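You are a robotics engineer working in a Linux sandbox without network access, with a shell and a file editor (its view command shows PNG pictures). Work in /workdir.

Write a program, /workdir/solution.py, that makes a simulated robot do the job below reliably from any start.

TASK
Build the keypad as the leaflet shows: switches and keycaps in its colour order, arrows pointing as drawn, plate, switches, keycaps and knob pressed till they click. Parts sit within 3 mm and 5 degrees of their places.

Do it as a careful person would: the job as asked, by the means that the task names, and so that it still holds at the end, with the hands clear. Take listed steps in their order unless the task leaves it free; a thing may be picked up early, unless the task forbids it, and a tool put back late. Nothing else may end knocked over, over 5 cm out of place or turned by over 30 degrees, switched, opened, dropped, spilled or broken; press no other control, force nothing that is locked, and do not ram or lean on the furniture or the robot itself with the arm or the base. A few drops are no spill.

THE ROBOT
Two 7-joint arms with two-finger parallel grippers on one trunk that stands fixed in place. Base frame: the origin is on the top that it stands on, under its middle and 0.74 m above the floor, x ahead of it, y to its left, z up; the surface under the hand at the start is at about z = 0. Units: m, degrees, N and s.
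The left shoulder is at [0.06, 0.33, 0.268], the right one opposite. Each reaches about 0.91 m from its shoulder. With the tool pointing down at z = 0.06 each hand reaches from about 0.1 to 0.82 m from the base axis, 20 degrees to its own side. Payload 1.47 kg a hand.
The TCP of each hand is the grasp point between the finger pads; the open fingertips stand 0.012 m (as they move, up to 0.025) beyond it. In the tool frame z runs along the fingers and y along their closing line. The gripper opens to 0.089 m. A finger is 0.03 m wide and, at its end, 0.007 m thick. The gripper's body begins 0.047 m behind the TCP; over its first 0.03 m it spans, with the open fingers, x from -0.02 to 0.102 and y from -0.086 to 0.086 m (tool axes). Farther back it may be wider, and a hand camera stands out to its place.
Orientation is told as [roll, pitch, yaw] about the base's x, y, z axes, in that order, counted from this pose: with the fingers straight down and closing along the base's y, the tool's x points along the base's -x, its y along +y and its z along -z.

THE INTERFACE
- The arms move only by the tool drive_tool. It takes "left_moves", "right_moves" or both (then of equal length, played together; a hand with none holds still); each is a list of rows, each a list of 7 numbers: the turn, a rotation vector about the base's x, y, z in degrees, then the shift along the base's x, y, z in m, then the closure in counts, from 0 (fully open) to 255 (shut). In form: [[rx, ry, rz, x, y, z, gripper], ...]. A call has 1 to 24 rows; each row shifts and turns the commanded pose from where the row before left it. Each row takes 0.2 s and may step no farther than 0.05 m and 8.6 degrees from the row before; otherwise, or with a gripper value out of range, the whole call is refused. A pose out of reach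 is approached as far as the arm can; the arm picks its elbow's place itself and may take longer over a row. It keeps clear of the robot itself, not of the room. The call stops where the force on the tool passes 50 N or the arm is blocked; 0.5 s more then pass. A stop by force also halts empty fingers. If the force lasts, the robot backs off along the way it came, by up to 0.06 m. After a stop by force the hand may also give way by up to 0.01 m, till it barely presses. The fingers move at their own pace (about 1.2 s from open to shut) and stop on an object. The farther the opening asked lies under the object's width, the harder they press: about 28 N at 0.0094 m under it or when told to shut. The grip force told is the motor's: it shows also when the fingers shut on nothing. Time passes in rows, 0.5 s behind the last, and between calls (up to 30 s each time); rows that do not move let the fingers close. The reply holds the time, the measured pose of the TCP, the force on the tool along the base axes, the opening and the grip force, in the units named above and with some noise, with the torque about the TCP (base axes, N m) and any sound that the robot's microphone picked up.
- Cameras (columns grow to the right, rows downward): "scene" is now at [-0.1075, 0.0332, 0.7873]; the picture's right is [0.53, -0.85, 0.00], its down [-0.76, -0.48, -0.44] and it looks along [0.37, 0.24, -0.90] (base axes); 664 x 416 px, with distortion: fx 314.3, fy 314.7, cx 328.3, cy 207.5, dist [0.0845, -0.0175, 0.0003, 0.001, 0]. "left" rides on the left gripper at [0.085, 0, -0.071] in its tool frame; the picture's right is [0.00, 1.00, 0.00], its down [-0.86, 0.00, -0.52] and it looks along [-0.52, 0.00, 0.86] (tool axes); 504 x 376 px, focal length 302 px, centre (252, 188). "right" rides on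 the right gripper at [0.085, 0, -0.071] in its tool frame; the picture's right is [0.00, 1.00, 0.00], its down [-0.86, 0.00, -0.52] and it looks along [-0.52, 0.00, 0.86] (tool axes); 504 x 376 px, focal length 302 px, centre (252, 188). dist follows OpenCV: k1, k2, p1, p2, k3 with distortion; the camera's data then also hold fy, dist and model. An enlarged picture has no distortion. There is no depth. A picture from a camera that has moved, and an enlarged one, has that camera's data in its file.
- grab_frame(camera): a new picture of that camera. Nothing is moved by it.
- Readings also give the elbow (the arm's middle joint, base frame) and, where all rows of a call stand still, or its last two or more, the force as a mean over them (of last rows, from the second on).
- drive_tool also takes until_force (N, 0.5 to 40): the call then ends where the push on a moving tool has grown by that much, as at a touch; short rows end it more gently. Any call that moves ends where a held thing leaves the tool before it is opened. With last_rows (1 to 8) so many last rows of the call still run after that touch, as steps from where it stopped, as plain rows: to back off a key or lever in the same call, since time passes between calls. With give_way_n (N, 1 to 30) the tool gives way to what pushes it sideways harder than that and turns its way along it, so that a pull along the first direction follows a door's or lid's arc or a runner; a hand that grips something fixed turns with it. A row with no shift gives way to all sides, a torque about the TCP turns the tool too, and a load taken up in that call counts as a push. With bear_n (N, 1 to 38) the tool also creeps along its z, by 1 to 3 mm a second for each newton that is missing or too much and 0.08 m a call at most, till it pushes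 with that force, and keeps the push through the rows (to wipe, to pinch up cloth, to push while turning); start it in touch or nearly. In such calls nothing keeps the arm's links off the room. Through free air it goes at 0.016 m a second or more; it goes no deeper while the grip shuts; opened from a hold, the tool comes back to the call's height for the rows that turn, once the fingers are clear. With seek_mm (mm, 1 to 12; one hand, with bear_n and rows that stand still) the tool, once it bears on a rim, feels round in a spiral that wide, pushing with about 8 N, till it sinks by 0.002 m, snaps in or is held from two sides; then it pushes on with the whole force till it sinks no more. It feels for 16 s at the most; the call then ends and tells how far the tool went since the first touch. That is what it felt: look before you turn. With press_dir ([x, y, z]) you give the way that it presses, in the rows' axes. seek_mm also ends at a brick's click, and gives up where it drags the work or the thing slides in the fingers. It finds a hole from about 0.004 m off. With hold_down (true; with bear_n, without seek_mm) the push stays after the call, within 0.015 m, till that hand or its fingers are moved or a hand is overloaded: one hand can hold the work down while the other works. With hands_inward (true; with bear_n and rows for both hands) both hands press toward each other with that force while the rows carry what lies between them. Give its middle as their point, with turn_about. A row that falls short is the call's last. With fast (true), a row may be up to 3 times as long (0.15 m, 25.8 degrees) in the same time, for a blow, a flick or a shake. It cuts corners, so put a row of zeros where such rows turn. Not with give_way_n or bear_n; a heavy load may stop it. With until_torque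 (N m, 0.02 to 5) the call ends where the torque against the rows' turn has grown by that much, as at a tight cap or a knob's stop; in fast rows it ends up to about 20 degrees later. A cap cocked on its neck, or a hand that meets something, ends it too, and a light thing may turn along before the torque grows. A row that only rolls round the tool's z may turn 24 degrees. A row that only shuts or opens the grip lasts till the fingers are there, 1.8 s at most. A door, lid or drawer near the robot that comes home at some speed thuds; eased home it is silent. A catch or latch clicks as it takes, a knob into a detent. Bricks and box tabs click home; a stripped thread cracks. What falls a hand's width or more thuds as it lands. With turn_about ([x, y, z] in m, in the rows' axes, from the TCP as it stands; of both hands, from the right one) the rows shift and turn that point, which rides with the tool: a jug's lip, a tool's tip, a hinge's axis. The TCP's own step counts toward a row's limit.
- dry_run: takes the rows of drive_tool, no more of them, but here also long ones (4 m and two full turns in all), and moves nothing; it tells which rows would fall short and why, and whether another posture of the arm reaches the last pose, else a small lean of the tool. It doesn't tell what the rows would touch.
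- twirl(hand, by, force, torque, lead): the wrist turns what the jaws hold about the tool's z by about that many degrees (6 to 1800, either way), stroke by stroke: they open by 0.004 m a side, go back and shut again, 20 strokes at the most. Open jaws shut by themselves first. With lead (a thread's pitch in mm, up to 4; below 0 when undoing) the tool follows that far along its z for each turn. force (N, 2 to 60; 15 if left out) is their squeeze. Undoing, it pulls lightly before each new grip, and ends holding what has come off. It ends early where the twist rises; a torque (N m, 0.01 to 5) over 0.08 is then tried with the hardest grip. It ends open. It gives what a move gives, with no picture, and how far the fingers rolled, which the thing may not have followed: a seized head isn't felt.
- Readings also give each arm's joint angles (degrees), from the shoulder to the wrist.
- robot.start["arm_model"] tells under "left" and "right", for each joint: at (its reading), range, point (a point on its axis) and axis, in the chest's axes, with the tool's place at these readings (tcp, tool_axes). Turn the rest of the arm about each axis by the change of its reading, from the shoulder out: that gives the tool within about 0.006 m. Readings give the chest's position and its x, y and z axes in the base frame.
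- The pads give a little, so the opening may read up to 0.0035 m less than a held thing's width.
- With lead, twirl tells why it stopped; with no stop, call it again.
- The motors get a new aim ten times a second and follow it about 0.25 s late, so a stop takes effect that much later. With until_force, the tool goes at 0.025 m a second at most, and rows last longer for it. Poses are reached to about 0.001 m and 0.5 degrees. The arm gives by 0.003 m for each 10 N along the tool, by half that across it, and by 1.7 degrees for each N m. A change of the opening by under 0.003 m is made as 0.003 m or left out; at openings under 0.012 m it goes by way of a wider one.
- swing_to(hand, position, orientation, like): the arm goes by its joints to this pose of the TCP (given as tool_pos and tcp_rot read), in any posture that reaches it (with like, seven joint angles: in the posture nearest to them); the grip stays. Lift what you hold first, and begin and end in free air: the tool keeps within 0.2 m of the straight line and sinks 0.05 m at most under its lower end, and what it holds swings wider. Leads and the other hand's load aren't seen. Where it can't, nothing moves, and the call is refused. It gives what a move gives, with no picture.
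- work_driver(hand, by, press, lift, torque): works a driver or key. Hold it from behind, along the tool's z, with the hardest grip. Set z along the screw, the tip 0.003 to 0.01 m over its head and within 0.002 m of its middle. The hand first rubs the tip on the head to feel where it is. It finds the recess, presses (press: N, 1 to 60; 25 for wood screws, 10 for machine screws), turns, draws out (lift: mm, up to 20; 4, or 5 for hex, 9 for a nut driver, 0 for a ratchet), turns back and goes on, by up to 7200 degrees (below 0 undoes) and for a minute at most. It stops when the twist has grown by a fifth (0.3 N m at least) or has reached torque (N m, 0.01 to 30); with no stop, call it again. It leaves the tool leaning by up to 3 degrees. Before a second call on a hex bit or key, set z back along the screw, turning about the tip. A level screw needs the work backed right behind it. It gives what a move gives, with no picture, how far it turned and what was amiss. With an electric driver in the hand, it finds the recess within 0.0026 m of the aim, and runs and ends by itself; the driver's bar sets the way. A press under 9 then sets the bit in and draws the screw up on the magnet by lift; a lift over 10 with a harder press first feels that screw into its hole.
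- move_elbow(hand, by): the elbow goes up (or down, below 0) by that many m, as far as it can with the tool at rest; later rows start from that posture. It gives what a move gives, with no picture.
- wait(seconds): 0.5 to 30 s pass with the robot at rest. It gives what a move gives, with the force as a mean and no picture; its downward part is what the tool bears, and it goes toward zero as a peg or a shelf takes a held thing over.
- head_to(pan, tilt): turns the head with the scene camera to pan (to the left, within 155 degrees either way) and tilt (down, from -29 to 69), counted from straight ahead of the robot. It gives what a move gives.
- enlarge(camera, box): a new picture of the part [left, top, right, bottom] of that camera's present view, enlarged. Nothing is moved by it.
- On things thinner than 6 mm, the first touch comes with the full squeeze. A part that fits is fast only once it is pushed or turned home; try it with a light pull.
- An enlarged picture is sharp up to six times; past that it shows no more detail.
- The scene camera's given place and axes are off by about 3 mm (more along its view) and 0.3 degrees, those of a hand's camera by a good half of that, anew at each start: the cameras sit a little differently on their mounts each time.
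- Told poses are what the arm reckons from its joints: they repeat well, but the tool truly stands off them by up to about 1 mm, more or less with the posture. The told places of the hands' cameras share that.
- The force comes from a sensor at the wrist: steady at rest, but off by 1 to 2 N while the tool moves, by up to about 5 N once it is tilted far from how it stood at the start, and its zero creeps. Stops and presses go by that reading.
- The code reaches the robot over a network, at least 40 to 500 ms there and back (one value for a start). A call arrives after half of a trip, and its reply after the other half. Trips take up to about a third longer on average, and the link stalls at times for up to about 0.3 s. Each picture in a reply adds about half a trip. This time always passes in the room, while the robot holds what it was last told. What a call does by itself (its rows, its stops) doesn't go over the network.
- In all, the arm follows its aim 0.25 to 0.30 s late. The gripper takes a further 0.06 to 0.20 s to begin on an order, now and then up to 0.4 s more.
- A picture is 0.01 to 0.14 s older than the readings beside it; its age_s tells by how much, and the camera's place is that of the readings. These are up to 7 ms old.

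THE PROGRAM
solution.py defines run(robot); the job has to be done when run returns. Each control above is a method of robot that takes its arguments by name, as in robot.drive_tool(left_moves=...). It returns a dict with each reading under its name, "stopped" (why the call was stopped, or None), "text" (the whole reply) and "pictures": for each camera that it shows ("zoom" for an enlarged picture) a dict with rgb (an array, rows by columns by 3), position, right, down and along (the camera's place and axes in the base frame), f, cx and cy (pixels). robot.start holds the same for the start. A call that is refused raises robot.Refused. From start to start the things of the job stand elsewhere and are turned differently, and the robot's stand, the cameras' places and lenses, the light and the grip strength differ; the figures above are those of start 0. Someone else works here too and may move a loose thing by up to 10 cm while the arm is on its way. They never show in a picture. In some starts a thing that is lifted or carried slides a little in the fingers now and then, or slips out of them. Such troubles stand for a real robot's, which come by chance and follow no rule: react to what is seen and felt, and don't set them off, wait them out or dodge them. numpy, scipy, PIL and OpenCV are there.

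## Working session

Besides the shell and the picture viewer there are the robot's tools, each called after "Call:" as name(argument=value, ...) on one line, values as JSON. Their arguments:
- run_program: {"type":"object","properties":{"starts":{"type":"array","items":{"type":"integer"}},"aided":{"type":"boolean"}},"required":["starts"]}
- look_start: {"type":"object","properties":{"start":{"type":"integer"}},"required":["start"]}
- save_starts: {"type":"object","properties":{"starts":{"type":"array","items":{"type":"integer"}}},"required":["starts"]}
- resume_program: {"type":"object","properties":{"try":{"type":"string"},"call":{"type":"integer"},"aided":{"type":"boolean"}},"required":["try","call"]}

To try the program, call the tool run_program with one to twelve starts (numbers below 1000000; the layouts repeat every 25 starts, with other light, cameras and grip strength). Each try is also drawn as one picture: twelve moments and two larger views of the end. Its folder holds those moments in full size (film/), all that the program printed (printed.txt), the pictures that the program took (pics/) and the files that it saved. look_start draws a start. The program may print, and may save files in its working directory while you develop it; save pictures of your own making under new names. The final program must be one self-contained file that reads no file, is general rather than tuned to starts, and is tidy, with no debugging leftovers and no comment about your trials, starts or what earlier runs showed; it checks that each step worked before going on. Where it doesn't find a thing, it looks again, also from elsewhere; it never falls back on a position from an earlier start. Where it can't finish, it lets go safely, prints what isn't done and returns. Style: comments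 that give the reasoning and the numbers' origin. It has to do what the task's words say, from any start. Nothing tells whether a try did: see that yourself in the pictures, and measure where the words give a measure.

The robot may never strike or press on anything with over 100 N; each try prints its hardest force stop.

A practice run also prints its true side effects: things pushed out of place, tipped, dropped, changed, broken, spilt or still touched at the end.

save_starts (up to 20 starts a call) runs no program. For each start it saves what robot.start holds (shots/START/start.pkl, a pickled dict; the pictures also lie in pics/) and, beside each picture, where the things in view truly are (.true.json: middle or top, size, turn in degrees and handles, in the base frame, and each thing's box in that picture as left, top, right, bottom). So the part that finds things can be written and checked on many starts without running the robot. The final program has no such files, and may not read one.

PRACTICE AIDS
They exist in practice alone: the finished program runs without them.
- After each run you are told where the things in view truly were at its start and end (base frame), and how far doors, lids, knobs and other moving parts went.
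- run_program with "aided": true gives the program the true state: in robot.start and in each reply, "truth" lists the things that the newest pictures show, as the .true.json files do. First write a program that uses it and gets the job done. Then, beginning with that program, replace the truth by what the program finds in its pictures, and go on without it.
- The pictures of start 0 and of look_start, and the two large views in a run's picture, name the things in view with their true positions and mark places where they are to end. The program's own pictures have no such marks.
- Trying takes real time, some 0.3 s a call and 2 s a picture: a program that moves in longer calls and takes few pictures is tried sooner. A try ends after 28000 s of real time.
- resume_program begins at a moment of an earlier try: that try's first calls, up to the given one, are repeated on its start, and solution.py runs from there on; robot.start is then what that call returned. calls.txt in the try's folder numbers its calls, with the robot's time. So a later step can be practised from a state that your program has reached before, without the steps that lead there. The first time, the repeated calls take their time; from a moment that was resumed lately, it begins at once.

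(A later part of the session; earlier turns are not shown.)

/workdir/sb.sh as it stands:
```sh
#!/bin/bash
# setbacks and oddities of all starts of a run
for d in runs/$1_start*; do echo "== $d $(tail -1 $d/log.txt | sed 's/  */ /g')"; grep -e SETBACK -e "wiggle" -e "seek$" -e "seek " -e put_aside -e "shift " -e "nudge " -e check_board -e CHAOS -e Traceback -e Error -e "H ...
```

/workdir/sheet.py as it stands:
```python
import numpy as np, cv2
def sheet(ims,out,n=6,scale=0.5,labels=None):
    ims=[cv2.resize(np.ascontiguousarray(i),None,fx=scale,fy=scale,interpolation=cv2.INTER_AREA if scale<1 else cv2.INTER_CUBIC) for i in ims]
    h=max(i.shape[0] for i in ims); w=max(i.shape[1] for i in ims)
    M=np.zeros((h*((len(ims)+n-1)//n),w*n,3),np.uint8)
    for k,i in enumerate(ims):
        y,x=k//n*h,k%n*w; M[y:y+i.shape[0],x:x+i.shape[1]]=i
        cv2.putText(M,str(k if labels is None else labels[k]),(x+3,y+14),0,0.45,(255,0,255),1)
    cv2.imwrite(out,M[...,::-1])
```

Call:
run_program(starts=[75,76,77,78,79,80,81,82,83,84,85,86])

```text
start 75: the program ran to its end; ended at 806 s after 555 calls; force stops 0; side effects: none; picture: runs/054_start75/film.png
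truly, at the start (base frame, m): keypad case middle [0.371, 0.168, 0.01], turned 180.0 degrees; keypad board middle [0.193, 0.045, 0.019], turned 38.0 degrees; switch plate middle [0.315, 0.027, 0.017], turned -92.0 degrees; red key switch middle [0.225, 0.275, 0.008], turned 83.0 degrees; blue key switch middle [0.149, 0.145, 0.008], turned 142.0 degrees; brown key switch middle [0.181, 0.222, 0.008], turned 28.0 degrees; yellow key switch middle [0.252, 0.2, 0.008], turned -101.0 degrees; green keycap middle [0.305, 0.419, 0.012], turned -76.0 degrees; purple keycap middle [0.049, 0.205, 0.006], turned 142.0 degrees; teal keycap middle [0.253, 0.156, 0.006], turned -74.0 degrees; volume knob middle [0.36, 0.294, 0.008], turned -83.0 degrees; phone case pack middle [0.748, 0.016, 0.248], turned -90.0 degrees; leaflet middle [0.555, 0.22, 0.133], turned -89.0 degrees; earphone pack middle [0.738, -0.137, 0.248], turned -90.0 degrees; plate holder middle [0.315, 0.027, 0.007], turned -92.0 degrees; switch holder middle [0.244, 0.406, 0.003], turned -82.0 degrees
truly, at the end (base frame, m): keypad case middle [0.351, 0.171, 0.01], turned -177.0 degrees; keypad board middle [0.351, 0.171, 0.022], turned -177.0 degrees; switch plate middle [0.351, 0.171, 0.019], turned -177.0 degrees; blue key switch middle [0.377, 0.172, 0.024], turned 3.0 degrees; brown key switch middle [0.358, 0.171, 0.024], turned -87.0 degrees; yellow key switch middle [0.339, 0.17, 0.024], turned -177.0 degrees; green keycap middle [0.396, 0.173, 0.033], turned -177.0 degrees; orange keycap middle [0.377, 0.172, 0.033], turned 93.0 degrees; purple keycap middle [0.358, 0.171, 0.033], turned -177.0 degrees; teal keycap middle [0.339, 0.17, 0.033], turned -177.0 degrees; volume knob middle [0.311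, 0.169, 0.03], turned -139.0 degrees; plate holder middle [0.315, 0.027, 0.007], turned -92.0 degrees; leaflet middle [0.555, 0.22, 0.133], turned -89.0 degrees; switch holder middle [0.244, 0.406, 0.003], turned -82.0 degrees; clear dome middle [0.345, -0.453, 0.026], turned -90.0 degrees; camera parts holder middle [0.28, -0.495, 0.003], turned -90.0 degrees

start 76: the program ran to its end; ended at 727 s after 471 calls; force stops 0; side effects: none; picture: runs/054_start76/film.png
truly, at the start (base frame, m): keypad case middle [0.268, 0.158, 0.01], turned 30.0 degrees; keypad board middle [0.174, -0.058, 0.015], turned -38.0 degrees; switch plate middle [0.3, 0.001, 0.017], turned -86.0 degrees; red key switch middle [0.293, 0.48, 0.008], turned -170.0 degrees; blue key switch middle [0.369, 0.322, 0.014], turned 151.0 degrees; yellow key switch middle [0.366, 0.147, 0.008], turned 79.0 degrees; green keycap middle [0.274, 0.427, 0.006], turned 120.0 degrees; orange keycap middle [0.443, 0.032, 0.006], turned -84.0 degrees; purple keycap middle [0.374, 0.415, 0.006], turned 151.0 degrees; teal keycap middle [0.417, 0.153, 0.006], turned -161.0 degrees; volume knob middle [0.157, 0.169, 0.008], turned 171.0 degrees; plate holder middle [0.3, 0.001, 0.007], turned -86.0 degrees; leaflet middle [0.599, 0.17, 0.133], turned -90.0 degrees; scrap tray middle [0.36, -0.19, 0.013], turned -90.0 degrees; switch holder middle [0.327, 0.301, 0.003], turned -93.0 degrees; new lens middle [0.25, -0.23, 0.012], turned -90.0 degrees
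truly, at the end (base frame, m): keypad case middle [0.239, 0.166, 0.01], turned 30.0 degrees; keypad board middle [0.239, 0.165, 0.022], turned 30.0 degrees; switch plate middle [0.239, 0.166, 0.019], turned 30.0 degrees; green keycap middle [0.2, 0.143, 0.033], turned 30.0 degrees; orange keycap middle [0.217, 0.153, 0.033], turned -150.0 degrees; purple keycap middle [0.233, 0.162, 0.033], turned 30.0 degrees; teal keycap middle [0.25, 0.172, 0.033], turned 30.0 degrees; volume knob middle [0.274, 0.185, 0.03], turned 60.0 degrees; switch holder middle [0.327, 0.301, 0.003], turned -93.0 degrees; plate holder middle [0.3, 0.001, 0.007], turned -86.0 degrees; clear dome middle [0.395, -0.503, 0.026], turned -90.0 degrees; leaflet middle [0.599, 0.17, 0.133], turned -90.0 degrees; camera parts holder middle [0.33, -0.545, 0.003], turned -90.0 degrees; leaflet middle [0.599, -0.4, 0.133], turned -90.0 degrees; scrap tray middle [0.36, -0.19, 0.013], turned -90.0 degrees; new lens middle [0.25, -0.23, 0.012], turned -90.0 degrees

start 77: the program ran to its end; ended at 121 s after 134 calls; force stops 0; side effects: none; picture: runs/054_start77/film.png
truly, at the start (base frame, m): keypad case middle [0.203, 0.164, 0.01], turned 5.0 degrees; keypad board middle [0.112, -0.052, 0.017], turned -121.0 degrees; switch plate middle [0.217, 0.027, 0.017], turned -96.0 degrees; red key switch middle [0.372, 0.222, 0.008], turned 153.0 degrees; blue key switch middle [0.325, 0.253, 0.008], turned -65.0 degrees; brown key switch middle [0.345, 0.421, 0.014], turned 9.0 degrees; green keycap middle [0.332, 0.33, 0.012], turned 116.0 degrees; orange keycap middle [0.058, 0.13, 0.006], turned 57.0 degrees; purple keycap middle [0.306, 0.149, 0.006], turned 79.0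 degrees; volume knob middle [0.107, 0.203, 0.008], turned -78.0 degrees; leaflet middle [0.499, 0.188, 0.133], turned -90.0 degrees; phone case pack middle [0.698, -0.034, 0.248], turned -90.0 degrees; earphone pack middle [0.687, -0.187, 0.248], turned -90.0 degrees; plate holder middle [0.217, 0.027, 0.007], turned -96.0 degrees; switch holder middle [0.248, 0.359, 0.003], turned -88.0 degrees; scrap tray middle [0.26, -0.19, 0.013], turned -90.0 degrees
truly, at the end (base frame, m): keypad case middle [0.203, 0.164, 0.01], turned 5.0 degrees; keypad board middle [0.107, -0.061, 0.015], turned -123.0 degrees; switch plate middle [0.217, 0.027, 0.017], turned -96.0 degrees; red key switch middle [0.372, 0.222, 0.008], turned 153.0 degrees; blue key switch middle [0.325, 0.253, 0.008], turned -65.0 degrees; brown key switch middle [0.345, 0.421, 0.014], turned 9.0 degrees; green keycap middle [0.332, 0.33, 0.012], turned 116.0 degrees; orange keycap middle [0.058, 0.13, 0.006], turned 57.0 degrees; purple keycap middle [0.306, 0.149, 0.006], turned 79.0 degrees; volume knob middle [0.107, 0.203, 0.008], turned -78.0 degrees; plate holder middle [0.217, 0.027, 0.007], turned -96.0 degrees; scrap tray middle [0.26, -0.19, 0.013], turned -90.0 degrees; clear dome middle [0.295, -0.503, 0.026], turned -90.0 degrees; leaflet middle [0.499, -0.4, 0.133], turned -90.0 degrees; camera parts holder middle [0.23, -0.545, 0.003], turned -90.0 degrees; card reader pack middle [0.689, -0.494, 0.248], turned -90.0 degrees
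Stopped: the arm finds no way. Not built in: board, plate, red switch, blue switch, brown switch, yellow switch, green keycap, orange keycap, purple keycap, teal keycap, knob

start 78: the program ran to its end; ended at 746 s after 510 calls; force stops 0; side effects: none; picture: runs/054_start78/film.png
truly, at the start (base frame, m): keypad case middle [0.268, 0.23, 0.01], turned -77.0 degrees; keypad board middle [0.38, 0.143, 0.014], turned 23.0 degrees; switch plate middle [0.27, 0.04, 0.017], turned -90.0 degrees; red key switch middle [0.168, 0.212, 0.008], turned -166.0 degrees; blue key switch middle [0.375, 0.364, 0.014], turned 176.0 degrees; brown key switch middle [0.073, 0.248, 0.008], turned 38.0 degrees; yellow key switch middle [0.119, 0.184, 0.008], turned 141.0 degrees; green keycap middle [0.394, 0.4, 0.008], turned 15.0 degrees; orange keycap middle [0.401, 0.282, 0.006], turned 88.0 degrees; purple keycap middle [0.29, 0.517, 0.006], turned 5.0 degrees; volume knob middle [0.151, 0.258, 0.008], turned -22.0 degrees; switch holder middle [0.272, 0.384, 0.003], turned -91.0 degrees; leaflet middle [0.551, 0.23, 0.133], turned -91.0 degrees; plate holder middle [0.27, 0.04, 0.007], turned -90.0 degrees; phone case pack middle [0.748, 0.017, 0.248], turned -90.0 degrees; holder pack middle [0.75, 0.017, 0.488], turned -90.0 degrees
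truly, at the end (base frame, m): keypad case middle [0.268, 0.23, 0.01], turned -77.0 degrees; keypad board middle [0.268, 0.229, 0.022], turned -77.0 degrees; switch plate middle [0.268, 0.23, 0.019], turned -77.0 degrees; red key switch middle [0.258, 0.274, 0.024], turned -167.0 degrees; green keycap middle [0.258, 0.274, 0.033], turned -77.0 degrees; orange keycap middle [0.263, 0.255, 0.033], turned 103.0 degrees; purple keycap middle [0.267, 0.236, 0.033], turned -77.0 degrees; teal keycap middle [0.271, 0.218, 0.033], turned -77.0 degrees; volume knob middle [0.277, 0.19, 0.03], turned 160.0 degrees; plate holder middle [0.27, 0.04, 0.007], turned -90.0 degrees; switch holder middle [0.272, 0.384, 0.003], turned -91.0 degrees; leaflet middle [0.551, 0.23, 0.133], turned -91.0 degrees; clear dome middle [0.345, -0.453, 0.026], turned -90.0 degrees; camera parts holder middle [0.28, -0.495, 0.003], turned -90.0 degrees; scrap tray middle [0.31, -0.14, 0.013], turned -90.0 degrees; leaflet middle [0.549, -0.35, 0.133], turned -90.0 degrees

start 79: the program ran to its end; ended at 643 s after 462 calls; force stops 0; side effects: none; picture: runs/054_start79/film.png
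truly, at the start (base frame, m): keypad case middle [0.311, 0.211, 0.01], turned 51.0 degrees; keypad board middle [0.151, -0.026, 0.015], turned -162.0 degrees; switch plate middle [0.286, 0.036, 0.017], turned -96.0 degrees; red key switch middle [0.103, 0.238, 0.008], turned 94.0 degrees; blue key switch middle [0.406, 0.254, 0.008], turned 127.0 degrees; brown key switch middle [0.198, 0.266, 0.008], turned -129.0 degrees; orange keycap middle [0.408, 0.488, 0.006], turned 25.0 degrees; teal keycap middle [0.366, 0.328, 0.012], turned -63.0 degrees; volume knob middle [0.199, 0.186, 0.008], turned 11.0 degrees; switch holder middle [0.27, 0.387, 0.003], turned -90.0 degrees; leaflet middle [0.543, 0.234, 0.133], turned -92.0 degrees; plate holder middle [0.286, 0.036, 0.007], turned -96.0 degrees; scrap tray middle [0.31, -0.14, 0.013], turned -90.0 degrees; phone case pack middle [0.748, 0.016, 0.248], turned -90.0 degrees; earphone pack middle [0.738, -0.137, 0.248], turned -90.0 degrees; new lens middle [0.2, -0.18, 0.012], turned -90.0 degrees
truly, at the end (base frame, m): keypad case middle [0.312, 0.209, 0.01], turned 52.0 degrees; keypad board middle [0.312, 0.21, 0.022], turned 52.0 degrees; switch plate middle [0.312, 0.209, 0.019], turned 52.0 degrees; blue key switch middle [0.296, 0.189, 0.024], turned 52.0 degrees; brown key switch middle [0.307, 0.204, 0.024], turned -38.0 degrees; green keycap middle [0.284, 0.174, 0.033], turned 52.0 degrees; orange keycap middle [0.296, 0.189, 0.033], turned 142.0 degrees; purple keycap middle [0.307, 0.204, 0.033], turned 52.0 degrees; teal keycap middle [0.319, 0.219, 0.033], turned 52.0 degrees; volume knob middle [0.336, 0.241, 0.03], turned 53.0 degrees; leaflet middle [0.543, 0.234, 0.133], turned -92.0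 degrees; switch holder middle [0.27, 0.387, 0.003], turned -90.0 degrees; plate holder middle [0.286, 0.036, 0.007], turned -96.0 degrees; clear dome middle [0.345, -0.453, 0.026], turned -90.0 degrees; camera parts holder middle [0.28, -0.495, 0.003], turned -90.0 degrees; leaflet middle [0.549, -0.35, 0.133], turned -90.0 degrees

start 80: the program ran to its end; ended at 667 s after 520 calls; force stops 0; side effects: none; picture: runs/054_start80/film.png
truly, at the start (base frame, m): keypad case middle [0.298, 0.159, 0.01], turned 1.0 degrees; keypad board middle [0.15, -0.001, 0.019], turned -64.0 degrees; switch plate middle [0.261, -0.026, 0.017], turned -83.0 degrees; red key switch middle [0.325, 0.224, 0.014], turned 169.0 degrees; blue key switch middle [0.419, 0.21, 0.008], turned 121.0 degrees; brown key switch middle [0.284, 0.278, 0.014], turned -179.0 degrees; yellow key switch middle [0.204, 0.101, 0.008], turned -56.0 degrees; green keycap middle [0.059, 0.243, 0.006], turned 120.0 degrees; orange keycap middle [0.197, 0.17, 0.006], turned 134.0 degrees; purple keycap middle [0.387, 0.102, 0.006], turned 172.0 degrees; volume knob middle [0.442, -0.125, 0.008], turned -58.0 degrees; leaflet middle [0.55, 0.124, 0.133], turned -90.0 degrees; plate holder middle [0.261, -0.026, 0.007], turned -83.0 degrees; phone case pack middle [0.748, -0.084, 0.248], turned -90.0 degrees; switch holder middle [0.27, 0.287, 0.003], turned -90.0 degrees; scrap tray middle [0.31, -0.24, 0.013], turned -90.0 degrees
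truly, at the end (base frame, m): keypad case middle [0.299, 0.158, 0.01], turned 1.0 degrees; keypad board middle [0.298, 0.158, 0.022], turned 1.0 degrees; switch plate middle [0.299, 0.158, 0.019], turned 1.0 degrees; blue key switch middle [0.273, 0.158, 0.024], turned 91.0 degrees; brown key switch middle [0.292, 0.158, 0.024], turned -89.0 degrees; yellow key switch middle [0.311, 0.158, 0.024], turned -89.0 degrees; green keycap middle [0.254, 0.157, 0.033], turned 1.0 degrees; orange keycap middle [0.273, 0.158, 0.033], turned -89.0 degrees; purple keycap middle [0.292, 0.158, 0.033], turned 0.0 degrees; teal keycap middle [0.311, 0.158, 0.033], turned 1.0 degrees; volume knob middle [0.338, 0.159, 0.03], turned 76.0 degrees; leaflet middle [0.55, 0.124, 0.133], turned -90.0 degrees; switch holder middle [0.27, 0.287, 0.003], turned -90.0 degrees; plate holder middle [0.261, -0.026, 0.007], turned -83.0 degrees; clear dome middle [0.345, -0.553, 0.026], turned -90.0 degrees; camera parts holder middle [0.28, -0.595, 0.003], turned -90.0 degrees

start 81: the program ran to its end; ended at 753 s after 495 calls; force stops 0; side effects: none; picture: runs/054_start81/film.png
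truly, at the start (base frame, m): keypad case middle [0.307, 0.144, 0.01], turned 26.0 degrees; keypad board middle [0.193, 0.291, 0.016], turned -91.0 degrees; switch plate middle [0.22, -0.01, 0.017], turned -90.0 degrees; red key switch middle [0.315, 0.238, 0.008], turned 158.0 degrees; blue key switch middle [0.259, 0.352, 0.014], turned 34.0 degrees; brown key switch middle [0.306, 0.461, 0.008], turned 121.0 degrees; yellow key switch middle [0.071, 0.159, 0.008], turned -42.0 degrees; green keycap middle [0.238, 0.285, 0.012], turned 13.0 degrees; orange keycap middle [0.222, 0.323, 0.012], turned 169.0 degrees; purple keycap middle [0.202, 0.187, 0.006], turned 0.0 degrees; teal keycap middle [0.117, 0.233, 0.006], turned -111.0 degrees; volume knob middle [0.093, 0.102, 0.008], turned -86.0 degrees; leaflet middle [0.5, 0.187, 0.133], turned -88.0 degrees; phone case pack middle [0.698, -0.033, 0.248], turned -90.0 degrees; plate holder middle [0.22, -0.01, 0.007], turned -90.0 degrees; earphone pack middle [0.688, -0.187, 0.248], turned -90.0 degrees
truly, at the end (base frame, m): keypad case middle [0.307, 0.144, 0.01], turned 26.0 degrees; keypad board middle [0.307, 0.144, 0.022], turned 26.0 degrees; switch plate middle [0.307, 0.144, 0.019], turned 26.0 degrees; red key switch middle [0.267, 0.124, 0.024], turned -64.0 degrees; green keycap middle [0.267, 0.124, 0.033], turned 26.0 degrees; orange keycap middle [0.284, 0.132, 0.033], turned -154.0 degrees; purple keycap middle [0.301, 0.141, 0.033], turned 26.0 degrees; teal keycap middle [0.318, 0.149, 0.033], turned 26.0 degrees; volume knob middle [0.342, 0.162, 0.03], turned 132.0 degrees; leaflet middle [0.5, 0.187, 0.133], turned -88.0 degrees; switch holder middle [0.268, 0.348, 0.003], turned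 -93.0 degrees; plate holder middle [0.22, -0.01, 0.007], turned -90.0 degrees; clear dome middle [0.295, -0.503, 0.026], turned -90.0 degrees; leaflet middle [0.499, -0.4, 0.133], turned -90.0 degrees; camera parts holder middle [0.23, -0.545, 0.003], turned -90.0 degrees; scrap tray middle [0.26, -0.19, 0.013], turned -90.0 degrees

start 82: the program ran to its end; ended at 804 s after 474 calls; force stops 0; side effects: none; picture: runs/054_start82/film.png
truly, at the start (base frame, m): keypad case middle [0.29, 0.224, 0.01], turned -85.0 degrees; keypad board middle [0.218, -0.041, 0.015], turned 92.0 degrees; switch plate middle [0.308, 0.042, 0.017], turned -97.0 degrees; red key switch middle [0.353, 0.231, 0.008], turned 94.0 degrees; blue key switch middle [0.396, 0.259, 0.008], turned 69.0 degrees; brown key switch middle [0.288, 0.433, 0.014], turned -118.0 degrees; yellow key switch middle [0.211, 0.267, 0.008], turned -152.0 degrees; purple keycap middle [0.105, 0.09, 0.006], turned 162.0 degrees; teal keycap middle [0.402, 0.194, 0.006], turned 91.0 degrees; volume knob middle [0.146, 0.116, 0.008], turned 115.0 degrees; switch holder middle [0.26, 0.411, 0.003], turned -76.0 degrees; phone case pack middle [0.748, 0.016, 0.248], turned -90.0 degrees; leaflet middle [0.54, 0.226, 0.133], turned -90.0 degrees; earphone pack middle [0.738, -0.137, 0.248], turned -90.0 degrees; plate holder middle [0.308, 0.042, 0.007], turned -97.0 degrees; scrap tray middle [0.31, -0.14, 0.013], turned -90.0 degrees
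truly, at the end (base frame, m): keypad case middle [0.29, 0.225, 0.01], turned -85.0 degrees; keypad board middle [0.29, 0.224, 0.022], turned -85.0 degrees; switch plate middle [0.29, 0.225, 0.019], turned -85.0 degrees; red key switch middle [0.286, 0.269, 0.024], turned 95.0 degrees; blue key switch middle [0.288, 0.25, 0.024], turned 95.0 degrees; yellow key switch middle [0.291, 0.212, 0.024], turned 95.0 degrees; green keycap middle [0.286, 0.269, 0.033], turned -85.0 degrees; orange keycap middle [0.288, 0.25, 0.033], turned 95.0 degrees; purple keycap middle [0.29, 0.231, 0.033], turned -85.0 degrees; teal keycap middle [0.291, 0.212, 0.033], turned -85.0 degrees; volume knob middle [0.293, 0.184, 0.03], turned -174.0 degrees; plate holder middle [0.308, 0.042, 0.007], turned -97.0 degrees; leaflet middle [0.54, 0.226, 0.133], turned -90.0 degrees; switch holder middle [0.26, 0.411, 0.003], turned -76.0 degrees; clear dome middle [0.345, -0.453, 0.026], turned -90.0 degrees; camera parts holder middle [0.28, -0.495, 0.003], turned -90.0 degrees

start 83: the program ran to its end; ended at 1117 s after 661 calls; force stops 0; side effects: none; picture: runs/054_start83/film.png
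truly, at the start (base frame, m): keypad case middle [0.359, 0.181, 0.01], turned -159.0 degrees; keypad board middle [0.238, 0.153, 0.01], turned -67.0 degrees; switch plate middle [0.328, 0.018, 0.017], turned -87.0 degrees; red key switch middle [0.185, -0.02, 0.008], turned 98.0 degrees; blue key switch middle [0.337, 0.437, 0.014], turned -159.0 degrees; green keycap middle [0.122, 0.256, 0.006], turned -96.0 degrees; orange keycap middle [0.412, 0.304, 0.01], turned 21.0 degrees; purple keycap middle [0.2, 0.241, 0.006], turned -95.0 degrees; teal keycap middle [0.404, 0.375, 0.012], turned -106.0 degrees; volume knob middle [0.172, 0.06, 0.008], turned -92.0 degrees; leaflet middle [0.567, 0.134, 0.133], turned -90.0 degrees; plate holder middle [0.328, 0.018, 0.007], turned -87.0 degrees; switch holder middle [0.301, 0.375, 0.003], turned -93.0 degrees; phone case pack middle [0.798, -0.034, 0.248], turned -90.0 degrees; scrap tray middle [0.36, -0.19, 0.013], turned -90.0 degrees; earphone pack middle [0.787, -0.187, 0.248], turned -90.0 degrees
truly, at the end (base frame, m): keypad case middle [0.359, 0.181, 0.01], turned -159.0 degrees; keypad board middle [0.238, 0.153, 0.01], turned -67.0 degrees; switch plate middle [0.328, 0.018, 0.017], turned -87.0 degrees; red key switch middle [0.185, -0.02, 0.008], turned 98.0 degrees; blue key switch middle [0.337, 0.437, 0.014], turned -159.0 degrees; brown key switch middle [0.28, 0.385, 0.014], turned 89.0 degrees; green keycap middle [0.122, 0.256, 0.006], turned -96.0 degrees; orange keycap middle [0.412, 0.304, 0.01], turned 21.0 degrees; purple keycap middle [0.2, 0.241, 0.006], turned -95.0 degrees; teal keycap middle [0.404, 0.375, 0.012], turned -106.0 degrees; volume knob middle [0.172, 0.06, 0.008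], turned -92.0 degrees; leaflet middle [0.567, 0.134, 0.133], turned -90.0 degrees; plate holder middle [0.328, 0.018, 0.007], turned -87.0 degrees; switch holder middle [0.301, 0.375, 0.003], turned -93.0 degrees; clear dome middle [0.395, -0.503, 0.026], turned -90.0 degrees; camera parts holder middle [0.33, -0.545, 0.003], turned -90.0 degrees
Stopped: the case has moved. Not built in: board, plate, red switch, blue switch, brown switch, yellow switch, green keycap, orange keycap, purple keycap, teal keycap, knob

start 84: the program ran to its end; ended at 644 s after 473 calls; force stops 0; side effects: none; picture: runs/054_start84/film.png
truly, at the start (base frame, m): keypad case middle [0.15, 0.261, 0.01], turned 89.0 degrees; keypad board middle [0.196, -0.148, 0.02], turned 28.0 degrees; switch plate middle [0.299, -0.101, 0.017], turned -97.0 degrees; red key switch middle [0.095, 0.099, 0.008], turned -120.0 degrees; blue key switch middle [0.268, 0.36, 0.008], turned -170.0 degrees; brown key switch middle [0.32, 0.264, 0.014], turned -65.0 degrees; yellow key switch middle [0.431, 0.077, 0.008], turned 64.0 degrees; green keycap middle [0.136, -0.052, 0.006], turned -161.0 degrees; orange keycap middle [0.373, 0.019, 0.006], turned 86.0 degrees; purple keycap middle [0.526, 0.352, 0.006], turned -40.0 degrees; teal keycap middle [0.382, 0.12, 0.006], turned -166.0 degrees; volume knob middle [0.14, 0.061, 0.008], turned 72.0 degrees; leaflet middle [0.596, 0.106, 0.133], turned -91.0 degrees; plate holder middle [0.299, -0.101, 0.007], turned -97.0 degrees; phone case pack middle [0.798, -0.134, 0.248], turned -90.0 degrees; card reader pack middle [0.795, 0.02, 0.488], turned -90.0 degrees
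truly, at the end (base frame, m): keypad case middle [0.218, 0.095, 0.01], turned 89.0 degrees; keypad board middle [0.219, 0.096, 0.022], turned 89.0 degrees; switch plate middle [0.218, 0.095, 0.019], turned 89.0 degrees; red key switch middle [0.218, 0.05, 0.024], turned -1.0 degrees; brown key switch middle [0.218, 0.088, 0.024], turned 89.0 degrees; yellow key switch middle [0.219, 0.107, 0.024], turned -91.0 degrees; green keycap middle [0.218, 0.05, 0.033], turned 89.0 degrees; orange keycap middle [0.218, 0.069, 0.033], turned 89.0 degrees; purple keycap middle [0.218, 0.088, 0.033], turned 89.0 degrees; teal keycap middle [0.219, 0.107, 0.033], turned 89.0 degrees; volume knob middle [0.219, 0.136, 0.03], turned -92.0 degrees; switch holder middle [0.318, 0.239, 0.003], turned -91.0 degrees; plate holder middle [0.299, -0.101, 0.007], turned -97.0 degrees; clear dome middle [0.395, -0.603, 0.026], turned -90.0 degrees; camera parts holder middle [0.33, -0.645, 0.003], turned -90.0 degrees; new lens middle [0.25, -0.33, 0.012], turned -90.0 degrees

start 85: the program ran to its end; ended at 795 s after 548 calls; force stops 0; side effects: none; picture: runs/054_start85/film.png
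truly, at the start (base frame, m): keypad case middle [0.403, 0.169, 0.01], turned 179.0 degrees; keypad board middle [0.137, 0.205, 0.01], turned 17.0 degrees; switch plate middle [0.302, -0.031, 0.017], turned -90.0 degrees; red key switch middle [0.274, 0.131, 0.008], turned 58.0 degrees; blue key switch middle [0.145, 0.056, 0.008], turned -15.0 degrees; brown key switch middle [0.426, 0.337, 0.014], turned -155.0 degrees; yellow key switch middle [0.292, 0.181, 0.008], turned -38.0 degrees; green keycap middle [0.463, 0.273, 0.006], turned -2.0 degrees; orange keycap middle [0.431, 0.105, 0.006], turned 71.0 degrees; purple keycap middle [0.195, 0.264, 0.006], turned 162.0 degrees; teal keycap middle [0.15, 0.296, 0.006], turned -134.0 degrees; volume knob middle [0.297, 0.225, 0.008], turned 51.0 degrees; leaflet middle [0.593, 0.115, 0.133], turned -92.0 degrees; plate holder middle [0.302, -0.031, 0.007], turned -90.0 degrees; switch holder middle [0.32, 0.337, 0.003], turned -90.0 degrees; phone case pack middle [0.798, -0.033, 0.248], turned -90.0 degrees
truly, at the end (base frame, m): keypad case middle [0.39, 0.186, 0.01], turned 178.0 degrees; keypad board middle [0.391, 0.186, 0.022], turned 178.0 degrees; switch plate middle [0.39, 0.186, 0.019], turned 177.0 degrees; blue key switch middle [0.416, 0.185, 0.024], turned 87.0 degrees; yellow key switch middle [0.378, 0.187, 0.024], turned -3.0 degrees; green keycap middle [0.435, 0.184, 0.033], turned 178.0 degrees; orange keycap middle [0.416, 0.185, 0.033], turned 178.0 degrees; purple keycap middle [0.397, 0.186, 0.033], turned 177.0 degrees; teal keycap middle [0.378, 0.187, 0.033], turned 177.0 degrees; volume knob middle [0.351, 0.188, 0.03], turned -126.0 degrees; switch holder middle [0.32, 0.337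, 0.003], turned -90.0 degrees; leaflet middle [0.593, 0.115, 0.133], turned -92.0 degrees; plate holder middle [0.302, -0.031, 0.007], turned -90.0 degrees; clear dome middle [0.395, -0.503, 0.026], turned -90.0 degrees; camera parts holder middle [0.33, -0.545, 0.003], turned -90.0 degrees; leaflet middle [0.599, -0.4, 0.133], turned -90.0 degrees

start 86: the program ran to its end; ended at 637 s after 444 calls; force stops 0; side effects: none; picture: runs/054_start86/film.png
truly, at the start (base frame, m): keypad case middle [0.323, 0.154, 0.01], turned -170.0 degrees; keypad board middle [0.195, 0.035, 0.013], turned -89.0 degrees; switch plate middle [0.321, -0.023, 0.017], turned -89.0 degrees; red key switch middle [0.469, 0.409, 0.008], turned -147.0 degrees; blue key switch middle [0.373, 0.247, 0.008], turned 162.0 degrees; brown key switch middle [0.228, 0.215, 0.008], turned 153.0 degrees; yellow key switch middle [0.139, 0.137, 0.008], turned 24.0 degrees; orange keycap middle [0.441, 0.163, 0.006], turned 76.0 degrees; purple keycap middle [0.161, 0.261, 0.006], turned -63.0 degrees; teal keycap middle [0.33, 0.305, 0.012], turned 28.0 degrees; volume knob middle [0.328, 0.233, 0.008], turned 93.0 degrees; leaflet middle [0.585, 0.099, 0.133], turned -89.0 degrees; plate holder middle [0.321, -0.023, 0.007], turned -89.0 degrees; switch holder middle [0.32, 0.337, 0.003], turned -90.0 degrees; phone case pack middle [0.798, -0.033, 0.248], turned -90.0 degrees; scrap tray middle [0.36, -0.19, 0.013], turned -90.0 degrees
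truly, at the end (base frame, m): keypad case middle [0.324, 0.154, 0.01], turned -170.0 degrees; keypad board middle [0.324, 0.153, 0.022], turned -170.0 degrees; switch plate middle [0.324, 0.154, 0.019], turned -170.0 degrees; blue key switch middle [0.349, 0.158, 0.024], turned 100.0 degrees; brown key switch middle [0.33, 0.155, 0.024], turned 10.0 degrees; yellow key switch middle [0.312, 0.152, 0.024], turned -170.0 degrees; green keycap middle [0.368, 0.162, 0.033], turned -170.0 degrees; orange keycap middle [0.349, 0.158, 0.033], turned 10.0 degrees; purple keycap middle [0.33, 0.155, 0.033], turned -170.0 degrees; teal keycap middle [0.312, 0.152, 0.033], turned -170.0 degrees; volume knob middle [0.285, 0.146, 0.03], turned -126.0 degrees; plate holder middle [0.321, -0.023, 0.007], turned -89.0 degrees; switch holder middle [0.32, 0.338, 0.003], turned -90.0 degrees; leaflet middle [0.585, 0.099, 0.133], turned -89.0 degrees; clear dome middle [0.395, -0.503, 0.026], turned -90.0 degrees; camera parts holder middle [0.33, -0.545, 0.003], turned -90.0 degrees
```

```bash
cd /workdir; ./sb.sh 054 | cut -c1-700; cat lg.sh; head -70 runs/054_start77/log.txt | cut -c1-230
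```

```text
== runs/054_start75 [ 555 806] END real 1054 pics 112
87  the held thing left the tool; the comman [0.3153, 0.0253, 0.0785] ;87 ! arm was stopped on its way;104 check_board;126 wiggle 0.400;156 put_aside;215 wiggle 1.500;243 put_aside;266 wiggle 1.500;304 wiggle 1.500;373 wiggle 1.500;374 seek;385 wiggle 1.500;386 seek;389 ! orange keycap doesn't go into its seat;391 put_aside;441 put_aside;
== runs/054_start76 [ 471 727] END real 948 pics 102
62 ! case has moved;64 put_aside;168 wiggle 1.500;205 wiggle 1.500;206 seek;231 put_aside;254 wiggle 1.500;289 wiggle 1.500;
== runs/054_start77 [ 134 121] END real 258 pics 25
62  the held thing left the tool; the comman [0.0914, -0.0869, 0.0765];62 ! arm was stopped on its way;67 ! arm finds no way;70 ! arm finds no way;73 ! arm finds no way;76 ! arm finds no way;79 ! arm finds no way;82 ! arm finds no way;85 ! arm finds no way;88 ! arm finds no way;91 ! arm finds no way;94 ! arm finds no way;97 ! arm finds no way;100 ! arm finds no way;103 ! arm finds no way;106 ! arm finds no way;109 ! arm finds no way;112 ! arm finds no way;115 ! arm finds no way;118 ! arm finds no way;121 ! arm finds no way;124 ! arm finds no way;127 ! arm finds no way;130 ! arm finds no way;133 ! arm finds no way;
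== runs/054_start78 [ 510 746] END real 956 pics 105
70 wiggle 0.400;124 put_aside;147 wiggle 1.500;183 wiggle 1.500;204 put_aside;231 wiggle 1.500;248 put_aside;271 wiggle 1.500;298 put_aside;417 put_aside;471 put_aside;
== runs/054_start79 [ 462 643] END real 898 pics 94
64 wiggle 0.400;89 wiggle 0.400;90 seek;117 put_aside;201 put_aside;251 put_aside;
== runs/054_start80 [ 520 667] END real 942 pics 104
66 wiggle 0.400;91 wiggle 0.400;156 ! fingers missed the blue switch;173 ! blue switch has moved;206 wiggle 1.500;249 wiggle 1.500;286 wiggle 1.500;313 put_aside;439 put_aside;498 wiggle 1.500;
== runs/054_start81 [ 495 753] END real 973 pics 103
64 put_aside;146 wiggle 1.500;185 wiggle 1.500;249 put_aside;336 put_aside;419 put_aside;
== runs/054_start82 [ 474 804] END real 1016 pics 97
93 wiggle 0.400;94 seek;225 put_aside;275 put_aside;325 put_aside;
== runs/054_start83 [ 661 1116] END real 1219 pics 182
49 ! case has moved;75 ! case has moved;100 ! case has moved;128 ! case has moved;153 ! case has moved;181 ! case has moved;206 ! case has moved;235 ! case has moved;260 ! case has moved;288 ! case has moved;313 ! case has moved;341 ! case has moved;366 ! case has moved;394 ! case has moved;419 ! case has moved;447 ! case has moved;472 ! case has moved;501 ! case has moved;526 ! case has moved;554 ! case has moved;579 ! case has moved;607 ! case has moved;632 ! case has moved;660 ! case has moved;
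== runs/054_start84 [ 473 644] END real 899 pics 94
36 shift case;46 put_aside;202 ! fingers missed the brown switch;220 wiggle 1.500;257 wiggle 1.500;356 put_aside;451 wiggle 1.500;
== runs/054_start85 [ 548 795] END real 1017 pics 116
58 put_aside;78 ! keypad has moved;80 put_aside;89 shift case;98 put_aside;138  the held thing left the tool; the comman [0.3012, -0.0324, 0.0799;138 ! arm was stopped on its way;155 check_board;169 put_aside;193 wiggle 0.400;194 seek;233 wiggle 1.500;258 wiggle 1.500;283 wiggle 1.500;319 wiggle 1.500;336 put_aside;419 put_aside;470 put_aside;525 wiggle 1.500;
== runs/054_start86 [ 444 637] END real 855 pics 94
131 wiggle 1.500;166 wiggle 1.500;201 wiggle 1.500;263 put_aside;345 put_aside;435 wiggle 1.500;
#!/bin/bash
# compact view of a run's log: lg.sh folder [from call] [to call]
awk -v f=${2:-0} -v t=${3:-99999} '{n=substr($0,2,4)+0; if (n>=f && n<=t) print}' runs/$1*/log.txt | grep -v -e straighten -e "None \[" -e "by as muc" -e "-> True" -e "dry_run" -e "attempt" -e upright_elbow -e "see case.*q=0.9.*OK" | sed -e 's/  */ /g' -e 's/tool-nominal //' -e 's/^\[ *\([0-9]*\) *[0-9]*\]/\1/' -e 's/ OK (.*/ OK/' -e 's/part in seat frame/psf/' -e 's/ j \[.*//' -e 's/stopped: stopped in row [0-9]* (left hand)://' | cut -c1-150
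[   4     10] attempt board
[   4     10]   straighten_arm
[   4     10]     -> None [-59.1, -28.9, 30.7, 115.2, 14.3, 90.2, 148.3]
[   4     10]   survey [2]
[  21     26]     see board (112.0,-49.8,5.4 y-120.9 t7.6) q=0.88 OK (112.9,-49.4,7.3 y-120.9 t7.6)
[  22     26]     see plate (217.4,27.8,14.1 y-96.2 t1.2) q=0.94 OK (217.5,27.8,14.1 y-96.2 t0.0)
[  23     26]     see purple keycap (306.0,149.2,1.3 y79.2 t0.4) q=0.97 OK (306.0,149.6,0.0 y79.2 t0.0)
[  26     40]     see case (203.7,165.8,-1.1 y5.0 t0.5) q=0.97 OK (204.0,166.0,0.0 y5.0 t0.0)
[  27     40]     see red switch (371.9,223.3,1.0 y62.5 t2.5) q=0.78 OK (372.2,223.4,0.0 y62.5 t0.0)
[  28     40]     see blue switch (326.2,253.9,3.1 y25.2 t3.7) q=0.85 OK (326.0,254.6,6.0 y25.2 t0.0)
[  29     40]     exam yellow switch at (103.5,202.5,7.5 y0.0 t0.0) -> (103.8,203.1,-0.5 y63.0 t0.2) q=0.24
[  29     40]     see yellow switch (103.8,203.1,-0.5 y63.0 t0.2) q=0.24 NO 
[  30     40]     see orange keycap (59.2,131.7,-0.7 y-123.2 t0.3) q=0.92 OK (59.6,132.0,0.0 y-123.2 t0.0)
[  31     40]     see knob (106.9,204.6,-1.5 y-4.3 t0.2) q=0.89 OK (107.7,204.9,-0.0 y-4.3 t0.0)
[  35     60]     see brown switch (345.5,419.5,10.2 y-81.3 t0.3) q=0.88 OK (345.5,419.5,10.2 y-81.3 t0.0)
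[  36     60]     see green keycap (332.9,328.6,6.6 y115.6 t1.4) q=0.84 OK (332.9,328.6,6.0 y115.6 t0.0)
[  37     60]     see teal keycap (278.1,471.0,-0.3 y95.2 t0.5) q=0.95 OK (278.2,471.0,0.0 y95.2 t0.0)
[  38     60]     see yellow switch (260.3,395.1,11.6 y-156.0 t0.4) q=0.90 OK (260.4,395.1,11.6 y-156.0 t0.0)
[  38     60]   orient
[  42     76]     see case (203.8,164.8,0.5 y5.2 t0.0) q=0.91 OK (203.8,165.1,0.0 y5.2 t0.0)
[  48     84]     see case (203.8,163.8,0.2 y5.1 t0.0) q=0.88 OK (203.9,163.7,0.0 y5.1 t0.0)
[  49     84]     -> None (203.9,163.7,0.0 y5.1 t0.0)
[  49     84]   take board [2]
[  53     90]     see board (112.0,-50.6,6.5 y-121.0 t7.5) q=0.88 OK (112.3,-51.1,7.3 y-121.0 t7.5)
[  57     95]     see board (112.6,-50.3,6.5 y-120.9 t7.6) q=0.91 OK (112.2,-51.0,7.3 y-120.9 t7.6)
[  59     97]     grasp G(fine=True askew=0 c=0.0 (32.0,0.0,29.8 y0.0 t180.0)) world (93.9,-81.6,32.6 y58.3 t172.4) j [21.4, 21.9, 67.6, 131.6, -32.3, 51.0, -9.3]
[  61    102]     gripped 8.7
[  62    105]     stopped: stopped in row 6 (left hand): the held thing left the tool; the comman [0.0914, -0.0869, 0.0765] [-0.1, 0.2, -0.5]
[  62    105]     SETBACK the arm was stopped on its way
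[  64    107] attempt board
[  64    107]   straighten_arm
[  65    107]     DRY 19 left hand would fall short row 4, 5, 6, 7, 8 (row 4: the arm would meet the other arm; short by 0.024 m and 0.0 degrees; another posture of the arm reaches the last pose)
[  66    107]     DRY 21 left hand would fall short row 4, 5, 6, 7, 8, 21 (row 4: the arm would meet the other arm; short by 0.024 m and 0.0 degrees; another posture of the arm reaches the last pose)
[  67    107]     DRY 22 left hand would fall short row 4, 5, 6, 7, 8 (row 4: the arm would meet the other arm; short by 0.024 m and 0.0 degrees; another posture of the arm reaches the last pose)
[  67    107]     SETBACK the arm finds no way
[  67    107] attempt board
[  67    107]   straighten_arm
[  68    107]     DRY 19 left hand would fall short row 4, 5, 6, 7, 8 (row 4: the arm would meet the other arm; short by 0.024 m and 0.0 degrees; another posture of the arm reaches the last pose)
[  69    107]     DRY 21 left hand would fall short row 4, 5, 6, 7, 8, 21 (row 4: the arm would meet the other arm; short by 0.024 m and 0.0 degrees; another posture of the arm reaches the last pose)
[  70    107]     DRY 22 left hand would fall short row 4, 5, 6, 7, 8 (row 4: the arm would meet the other arm; short by 0.024 m and 0.0 degrees; another posture of the arm reaches the last pose)
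[  70    107]     SETBACK the arm finds no way
[  70    107] attempt board
[  70    107]   straighten_arm
[  71    107]     DRY 19 left hand would fall short row 4, 5, 6, 7, 8 (row 4: the arm would meet the other arm; short by 0.024 m and 0.0 degrees; another posture of the arm reaches the last pose)
[  72    107]     DRY 21 left hand would fall short row 4, 5, 6, 7, 8, 21 (row 4: the arm would meet the other arm; short by 0.024 m and 0.0 degrees; another posture of the arm reaches the last pose)
[  73    107]     DRY 22 left hand would fall short row 4, 5, 6, 7, 8 (row 4: the arm would meet the other arm; short by 0.024 m and 0.0 degrees; another posture of the arm reaches the last pose)
[  73    107]     SETBACK the arm finds no way
[  73    107] attempt board
[  73    107]   straighten_arm
[  74    107]     DRY 19 left hand would fall short row 4, 5, 6, 7, 8 (row 4: the arm would meet the other arm; short by 0.024 m and 0.0 degrees; another posture of the arm reaches the last pose)
[  75    107]     DRY 21 left hand would fall short row 4, 5, 6, 7, 8, 21 (row 4: the arm would meet the other arm; short by 0.024 m and 0.0 degrees; another posture of the arm reaches the last pose)
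[  76    107]     DRY 22 left hand would fall short row 4, 5, 6, 7, 8 (row 4: the arm would meet the other arm; short by 0.024 m and 0.0 degrees; another posture of the arm reaches the last pose)
[  76    107]     SETBACK the arm finds no way
[  76    107] attempt board
[  76    107]   straighten_arm
[  77    107]     DRY 19 left hand would fall short row 4, 5, 6, 7, 8 (row 4: the arm would meet the other arm; short by 0.024 m and 0.0 degrees; another posture of the arm reaches the last pose)
[  78    107]     DRY 21 left hand would fall short row 4, 5, 6, 7, 8, 21 (row 4: the arm would meet the other arm; short by 0.024 m and 0.0 degrees; another posture of the arm reaches the last pose)
[  79    107]     DRY 22 left hand would fall short row 4, 5, 6, 7, 8 (row 4: the arm would meet the other arm; short by 0.024 m and 0.0 degrees; another posture of the arm reaches the last pose)
[  79    107]     SETBACK the arm finds no way
[  79    107] attempt board
[  79    107]   straighten_arm
[  80    107]     DRY 19 left hand would fall short row 4, 5, 6, 7, 8 (row 4: the arm would meet the other arm; short by 0.024 m and 0.0 degrees; another posture of the arm reaches the last pose)
[  81    107]     DRY 21 left hand would fall short row 4, 5, 6, 7, 8, 21 (row 4: the arm would meet the other arm; short by 0.024 m and 0.0 degrees; another posture of the arm reaches the last pose)
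[  82    107]     DRY 22 left hand would fall short row 4, 5, 6, 7, 8 (row 4: the arm would meet the other arm; short by 0.024 m and 0.0 degrees; another posture of the arm reaches the last pose)
[  82    107]     SETBACK the arm finds no way
[  82    107] attempt board
[  82    107]   straighten_arm
[  83    107]     DRY 19 left hand would fall short row 4, 5, 6, 7, 8 (row 4: the arm would meet the other arm; short by 0.024 m and 0.0 degrees; another posture of the arm reaches the last pose)
[  84    107]     DRY 21 left hand would fall short row 4, 5, 6, 7, 8, 21 (row 4: the arm would meet the other arm; short by 0.024 m and 0.0 degrees; another posture of the arm reaches the last pose)
[  85    107]     DRY 22 left hand would fall short row 4, 5, 6, 7, 8 (row 4: the arm would meet the other arm; short by 0.024 m and 0.0 degrees; another posture of the arm reaches the last pose)
```

```bash
cd /workdir && head -90 runs/054_start83/log.txt | cut -c1-200
```

```text
[   4     10] attempt board
[   4     10]   straighten_arm
[   4     10]     -> None [-60.3, -28.4, 27.2, 120.0, 12.7, 85.8, 143.1]
[   4     10]   survey [2]
[  21     28]     see board (240.2,151.7,5.9 y-67.1 t0.5) q=0.91 OK (240.3,151.8,6.0 y-67.1 t0.0)
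[  22     28]     see plate (330.2,16.8,20.1 y-87.4 t0.4) q=0.99 OK (330.1,16.8,21.0 y-87.4 t0.0)
[  23     28]     see red switch (186.8,-20.4,4.3 y8.1 t1.0) q=0.86 OK (187.4,-20.3,6.0 y8.1 t0.0)
[  26     46]     see case (361.3,179.8,6.2 y21.0 t0.3) q=0.92 OK (361.2,179.8,6.0 y21.0 t0.0)
[  27     46]     see green keycap (124.1,254.8,6.0 y-95.6 t0.7) q=0.82 OK (124.1,254.9,6.0 y-95.6 t0.0)
[  28     46]     see orange keycap (411.7,302.4,11.6 y19.2 t22.5) q=0.94 OK (412.0,302.5,10.5 y19.2 t22.5)
[  29     46]     see purple keycap (202.5,239.4,6.1 y-95.1 t0.5) q=0.89 OK (202.5,239.4,6.0 y-95.1 t0.0)
[  33     65]     see blue switch (333.4,439.1,11.2 y20.8 t0.4) q=0.90 OK (333.4,439.1,11.2 y20.8 t0.0)
[  34     65]     see brown switch (277.7,386.1,21.8 y-91.0 t1.0) q=0.83 OK (277.8,386.0,21.0 y-91.0 t0.0)
[  35     65]     see yellow switch (185.5,428.6,10.4 y-3.4 t28.7) q=0.89 OK (185.0,428.8,9.0 y-3.4 t28.7)
[  36     65]     see teal keycap (400.7,377.0,12.1 y-105.5 t0.7) q=0.94 OK (400.7,377.0,12.1 y-105.5 t0.0)
[  40     83]     see knob (174.0,59.2,4.1 y14.2 t0.2) q=0.87 OK (174.7,59.0,6.0 y14.2 t0.0)
[  40     83]   orient
[  44     88]     see case (362.7,178.9,4.9 y20.9 t0.1) q=0.89 OK (363.0,178.3,6.0 y20.9 t0.0)
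[  49     95]     see case (357.8,177.1,5.1 y20.9 t0.0) q=0.46 NO 
[  49     95]     SETBACK the case has moved
[  49     95] attempt board
[  49     95]   straighten_arm
[  49     95]     -> None [28.5, -17.6, -4.3, 156.0, -2.2, 41.4, 137.1]
[  49     95]   survey [1]
[  65    126]     see case (361.3,180.1,5.4 y20.9 t0.2) q=0.91 OK (361.2,180.2,6.0 y20.9 t0.0)
[  65    126]   orient
[  69    130]     see case (362.8,178.9,4.8 y20.9 t0.0) q=0.88 OK (363.1,178.2,6.0 y20.9 t0.0)
[  75    139]     see case (357.9,177.6,5.0 y20.9 t0.0) q=0.53 NO 
[  75    139]     SETBACK the case has moved
[  75    139] attempt board
[  75    139]   straighten_arm
[  75    139]     -> None [59.2, -21.0, -36.3, 155.2, -18.0, 43.4, 148.8]
[  75    139]   survey [1]
[  91    169]     see case (361.2,180.2,5.4 y21.0 t0.3) q=0.92 OK (361.1,180.3,6.0 y21.0 t0.0)
[  91    169]   orient
[  95    174]     see case (363.0,178.9,4.7 y20.9 t0.1) q=0.90 OK (363.3,178.2,6.0 y20.9 t0.0)
[ 100    181]     see case (358.0,177.7,4.9 y20.9 t0.0) q=0.49 NO 
[ 100    181]     SETBACK the case has moved
[ 100    181] attempt board
[ 100    181]   straighten_arm
[ 102    184]     upright_elbow
[ 103    186]       -> None [19.1, -43.5, 5.2, 162.7, 3.9, 60.6, 116.6]
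[ 103    186]     -> None [19.1, -43.5, 5.2, 162.7, 3.9, 60.6, 116.6]
[ 103    186]   survey [1]
[ 119    215]     see case (361.1,180.0,5.8 y20.9 t0.2) q=0.90 OK (361.0,180.0,6.0 y20.9 t0.0)
[ 119    215]   orient
[ 123    220]     see case (362.6,178.9,5.0 y20.8 t0.1) q=0.87 OK (362.8,178.4,6.0 y20.8 t0.0)
[ 128    227]     see case (357.9,177.4,5.0 y20.9 t0.0) q=0.47 NO 
[ 128    227]     SETBACK the case has moved
[ 128    227] attempt board
[ 128    227]   straighten_arm
[ 128    227]     -> None [41.7, -18.2, -18.0, 155.7, -8.7, 42.0, 142.2]
[ 128    227]   survey [1]
[ 144    258]     see case (361.2,180.0,5.3 y21.0 t0.3) q=0.93 OK (361.1,180.2,6.0 y21.0 t0.0)
[ 144    258]   orient
[ 148    262]     see case (363.1,178.9,4.7 y20.9 t0.1) q=0.88 OK (363.3,178.2,6.0 y20.9 t0.0)
[ 153    270]     see case (358.0,177.7,5.0 y20.9 t0.0) q=0.50 NO 
[ 153    270]     SETBACK the case has moved
[ 153    270] attempt board
[ 153    270]   straighten_arm
[ 155    272]     upright_elbow
[ 156    274]       -> None [19.3, -43.7, 5.1, 162.8, 3.8, 60.5, 116.5]
[ 156    274]     -> None [19.3, -43.7, 5.1, 162.8, 3.8, 60.5, 116.5]
[ 156    274]   survey [1]
[ 172    304]     see case (361.2,180.1,5.8 y21.0 t0.3) q=0.89 OK (361.1,180.1,6.0 y21.0 t0.0)
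[ 172    304]   orient
[ 176    308]     see case (362.9,178.7,4.9 y21.0 t0.1) q=0.89 OK (363.1,178.1,6.0 y21.0 t0.0)
[ 181    316]     see case (358.0,177.2,5.2 y20.9 t0.0) q=0.50 NO 
[ 181    316]     SETBACK the case has moved
[ 181    316] attempt board
[ 181    316]   straighten_arm
[ 181    316]     -> None [39.3, -18.0, -15.5, 155.6, -7.1, 41.9, 141.1]
[ 181    316]   survey [1]
[ 197    346]     see case (361.2,180.1,5.6 y21.0 t0.4) q=0.92 OK (361.1,180.2,6.0 y21.0 t0.0)
[ 197    346]   orient
[ 201    351]     see case (363.0,178.8,4.8 y21.0 t0.1) q=0.85 OK (363.2,178.2,6.0 y21.0 t0.0)
[ 206    358]     see case (357.9,177.6,5.0 y20.9 t0.0) q=0.47 NO 
[ 206    358]     SETBACK the case has moved
[ 206    358] attempt board
[ 206    358]   straighten_arm
[ 208    361]     upright_elbow
[ 209    363]       -> None [19.1, -43.4, 5.2, 162.8, 4.0, 60.4, 116.8]
[ 209    363]     -> None [19.1, -43.4, 5.2, 162.8, 4.0, 60.4, 116.8]
[ 209    363]   survey [1]
[ 225    392]     see case (360.9,180.0,5.7 y21.0 t0.3) q=0.90 OK (360.8,180.1,6.0 y21.0 t0.0)
[ 225    392]   orient
[ 229    396]     see case (362.8,178.7,4.9 y21.0 t0.1) q=0.87 OK (363.0,178.1,6.0 y21.0 t0.0)
[ 235    405]     see case (358.0,177.2,5.2 y20.9 t0.0) q=0.51 NO 
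[ 235    405]     SETBACK the case has moved
[ 235    405] attempt board
```

```bash
cd /workdir && ls runs/054_start83/pics | head -8; cat dev.py; head -12 runs/054_start83/calls.txt | cut -c1-200; cat runs/054_start83/pics/$(ls runs/054_start83/pics | grep zoom.json | head -1)
```

```text
000_left.json
000_left.png
000_right.json
000_right.png
000_scene.json
000_scene.png
010_zoom.json
010_zoom.png
import glob,pickle,json
import numpy as np
exec(''.join(open(f).read() for f in sorted(glob.glob('/workdir/src/[a-y]*.py'))),globals())
from sheet import sheet
def overlay(view,shape,T,up=1,col=(255,0,0),im=None):
    if im is None: im=cv2.resize(view.rgb,None,fx=up,fy=up,interpolation=cv2.INTER_CUBIC)
    p,_,w,_=shape.samples(apply(inverse(T),view.eye),4/view.scale(T[:3,3])/up)
    p=apply(T,p); k=np.ones(len(p),bool)
    for s,m in view.blockers: k&=~s.hides(view.eye,p,m)
    for u,v in (view.project(p[k])+.5)*up-.5:
        if 0<=u<im.shape[1]-1 and 0<=v<im.shape[0]-1: im[int(round(v)),int(round(u))]=col
    return im
def gam(im,g=0.6): return (255*(im/255.)**g).astype(np.uint8)
def desc(T): return f"p={np.round(T[:3,3]*1000,2)} yaw={yaw_of(T):.2f} tilt={tilt_of(T):.2f}"
def loadpic(path):
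    from PIL import Image
    p=json.load(open(path.replace('.png','.json'))); p['rgb']=np.array(Image.open(path).convert('RGB')); return p
1 1.5 s drive_tool
2 7.2 s drive_tool
3 8.2 s drive_tool
4 9.6 s drive_tool
5 10.0 s dry_run
6 10.3 s dry_run
7 13.7 s drive_tool
8 14.0 s enlarge
9 14.4 s grab_frame
10 14.9 s dry_run
11 15.2 s dry_run
12 20.8 s drive_tool
{"position": [0.309, 0.3716, 0.3992], "right": [1.0, 0.0024, 0.0015], "down": [0.0024, -1.0, 0.0043], "along": [0.0015, -0.0043, -1.0], "f": 422.2, "cx": 252.0, "cy": 112.8, "age_s": 0.04}
```

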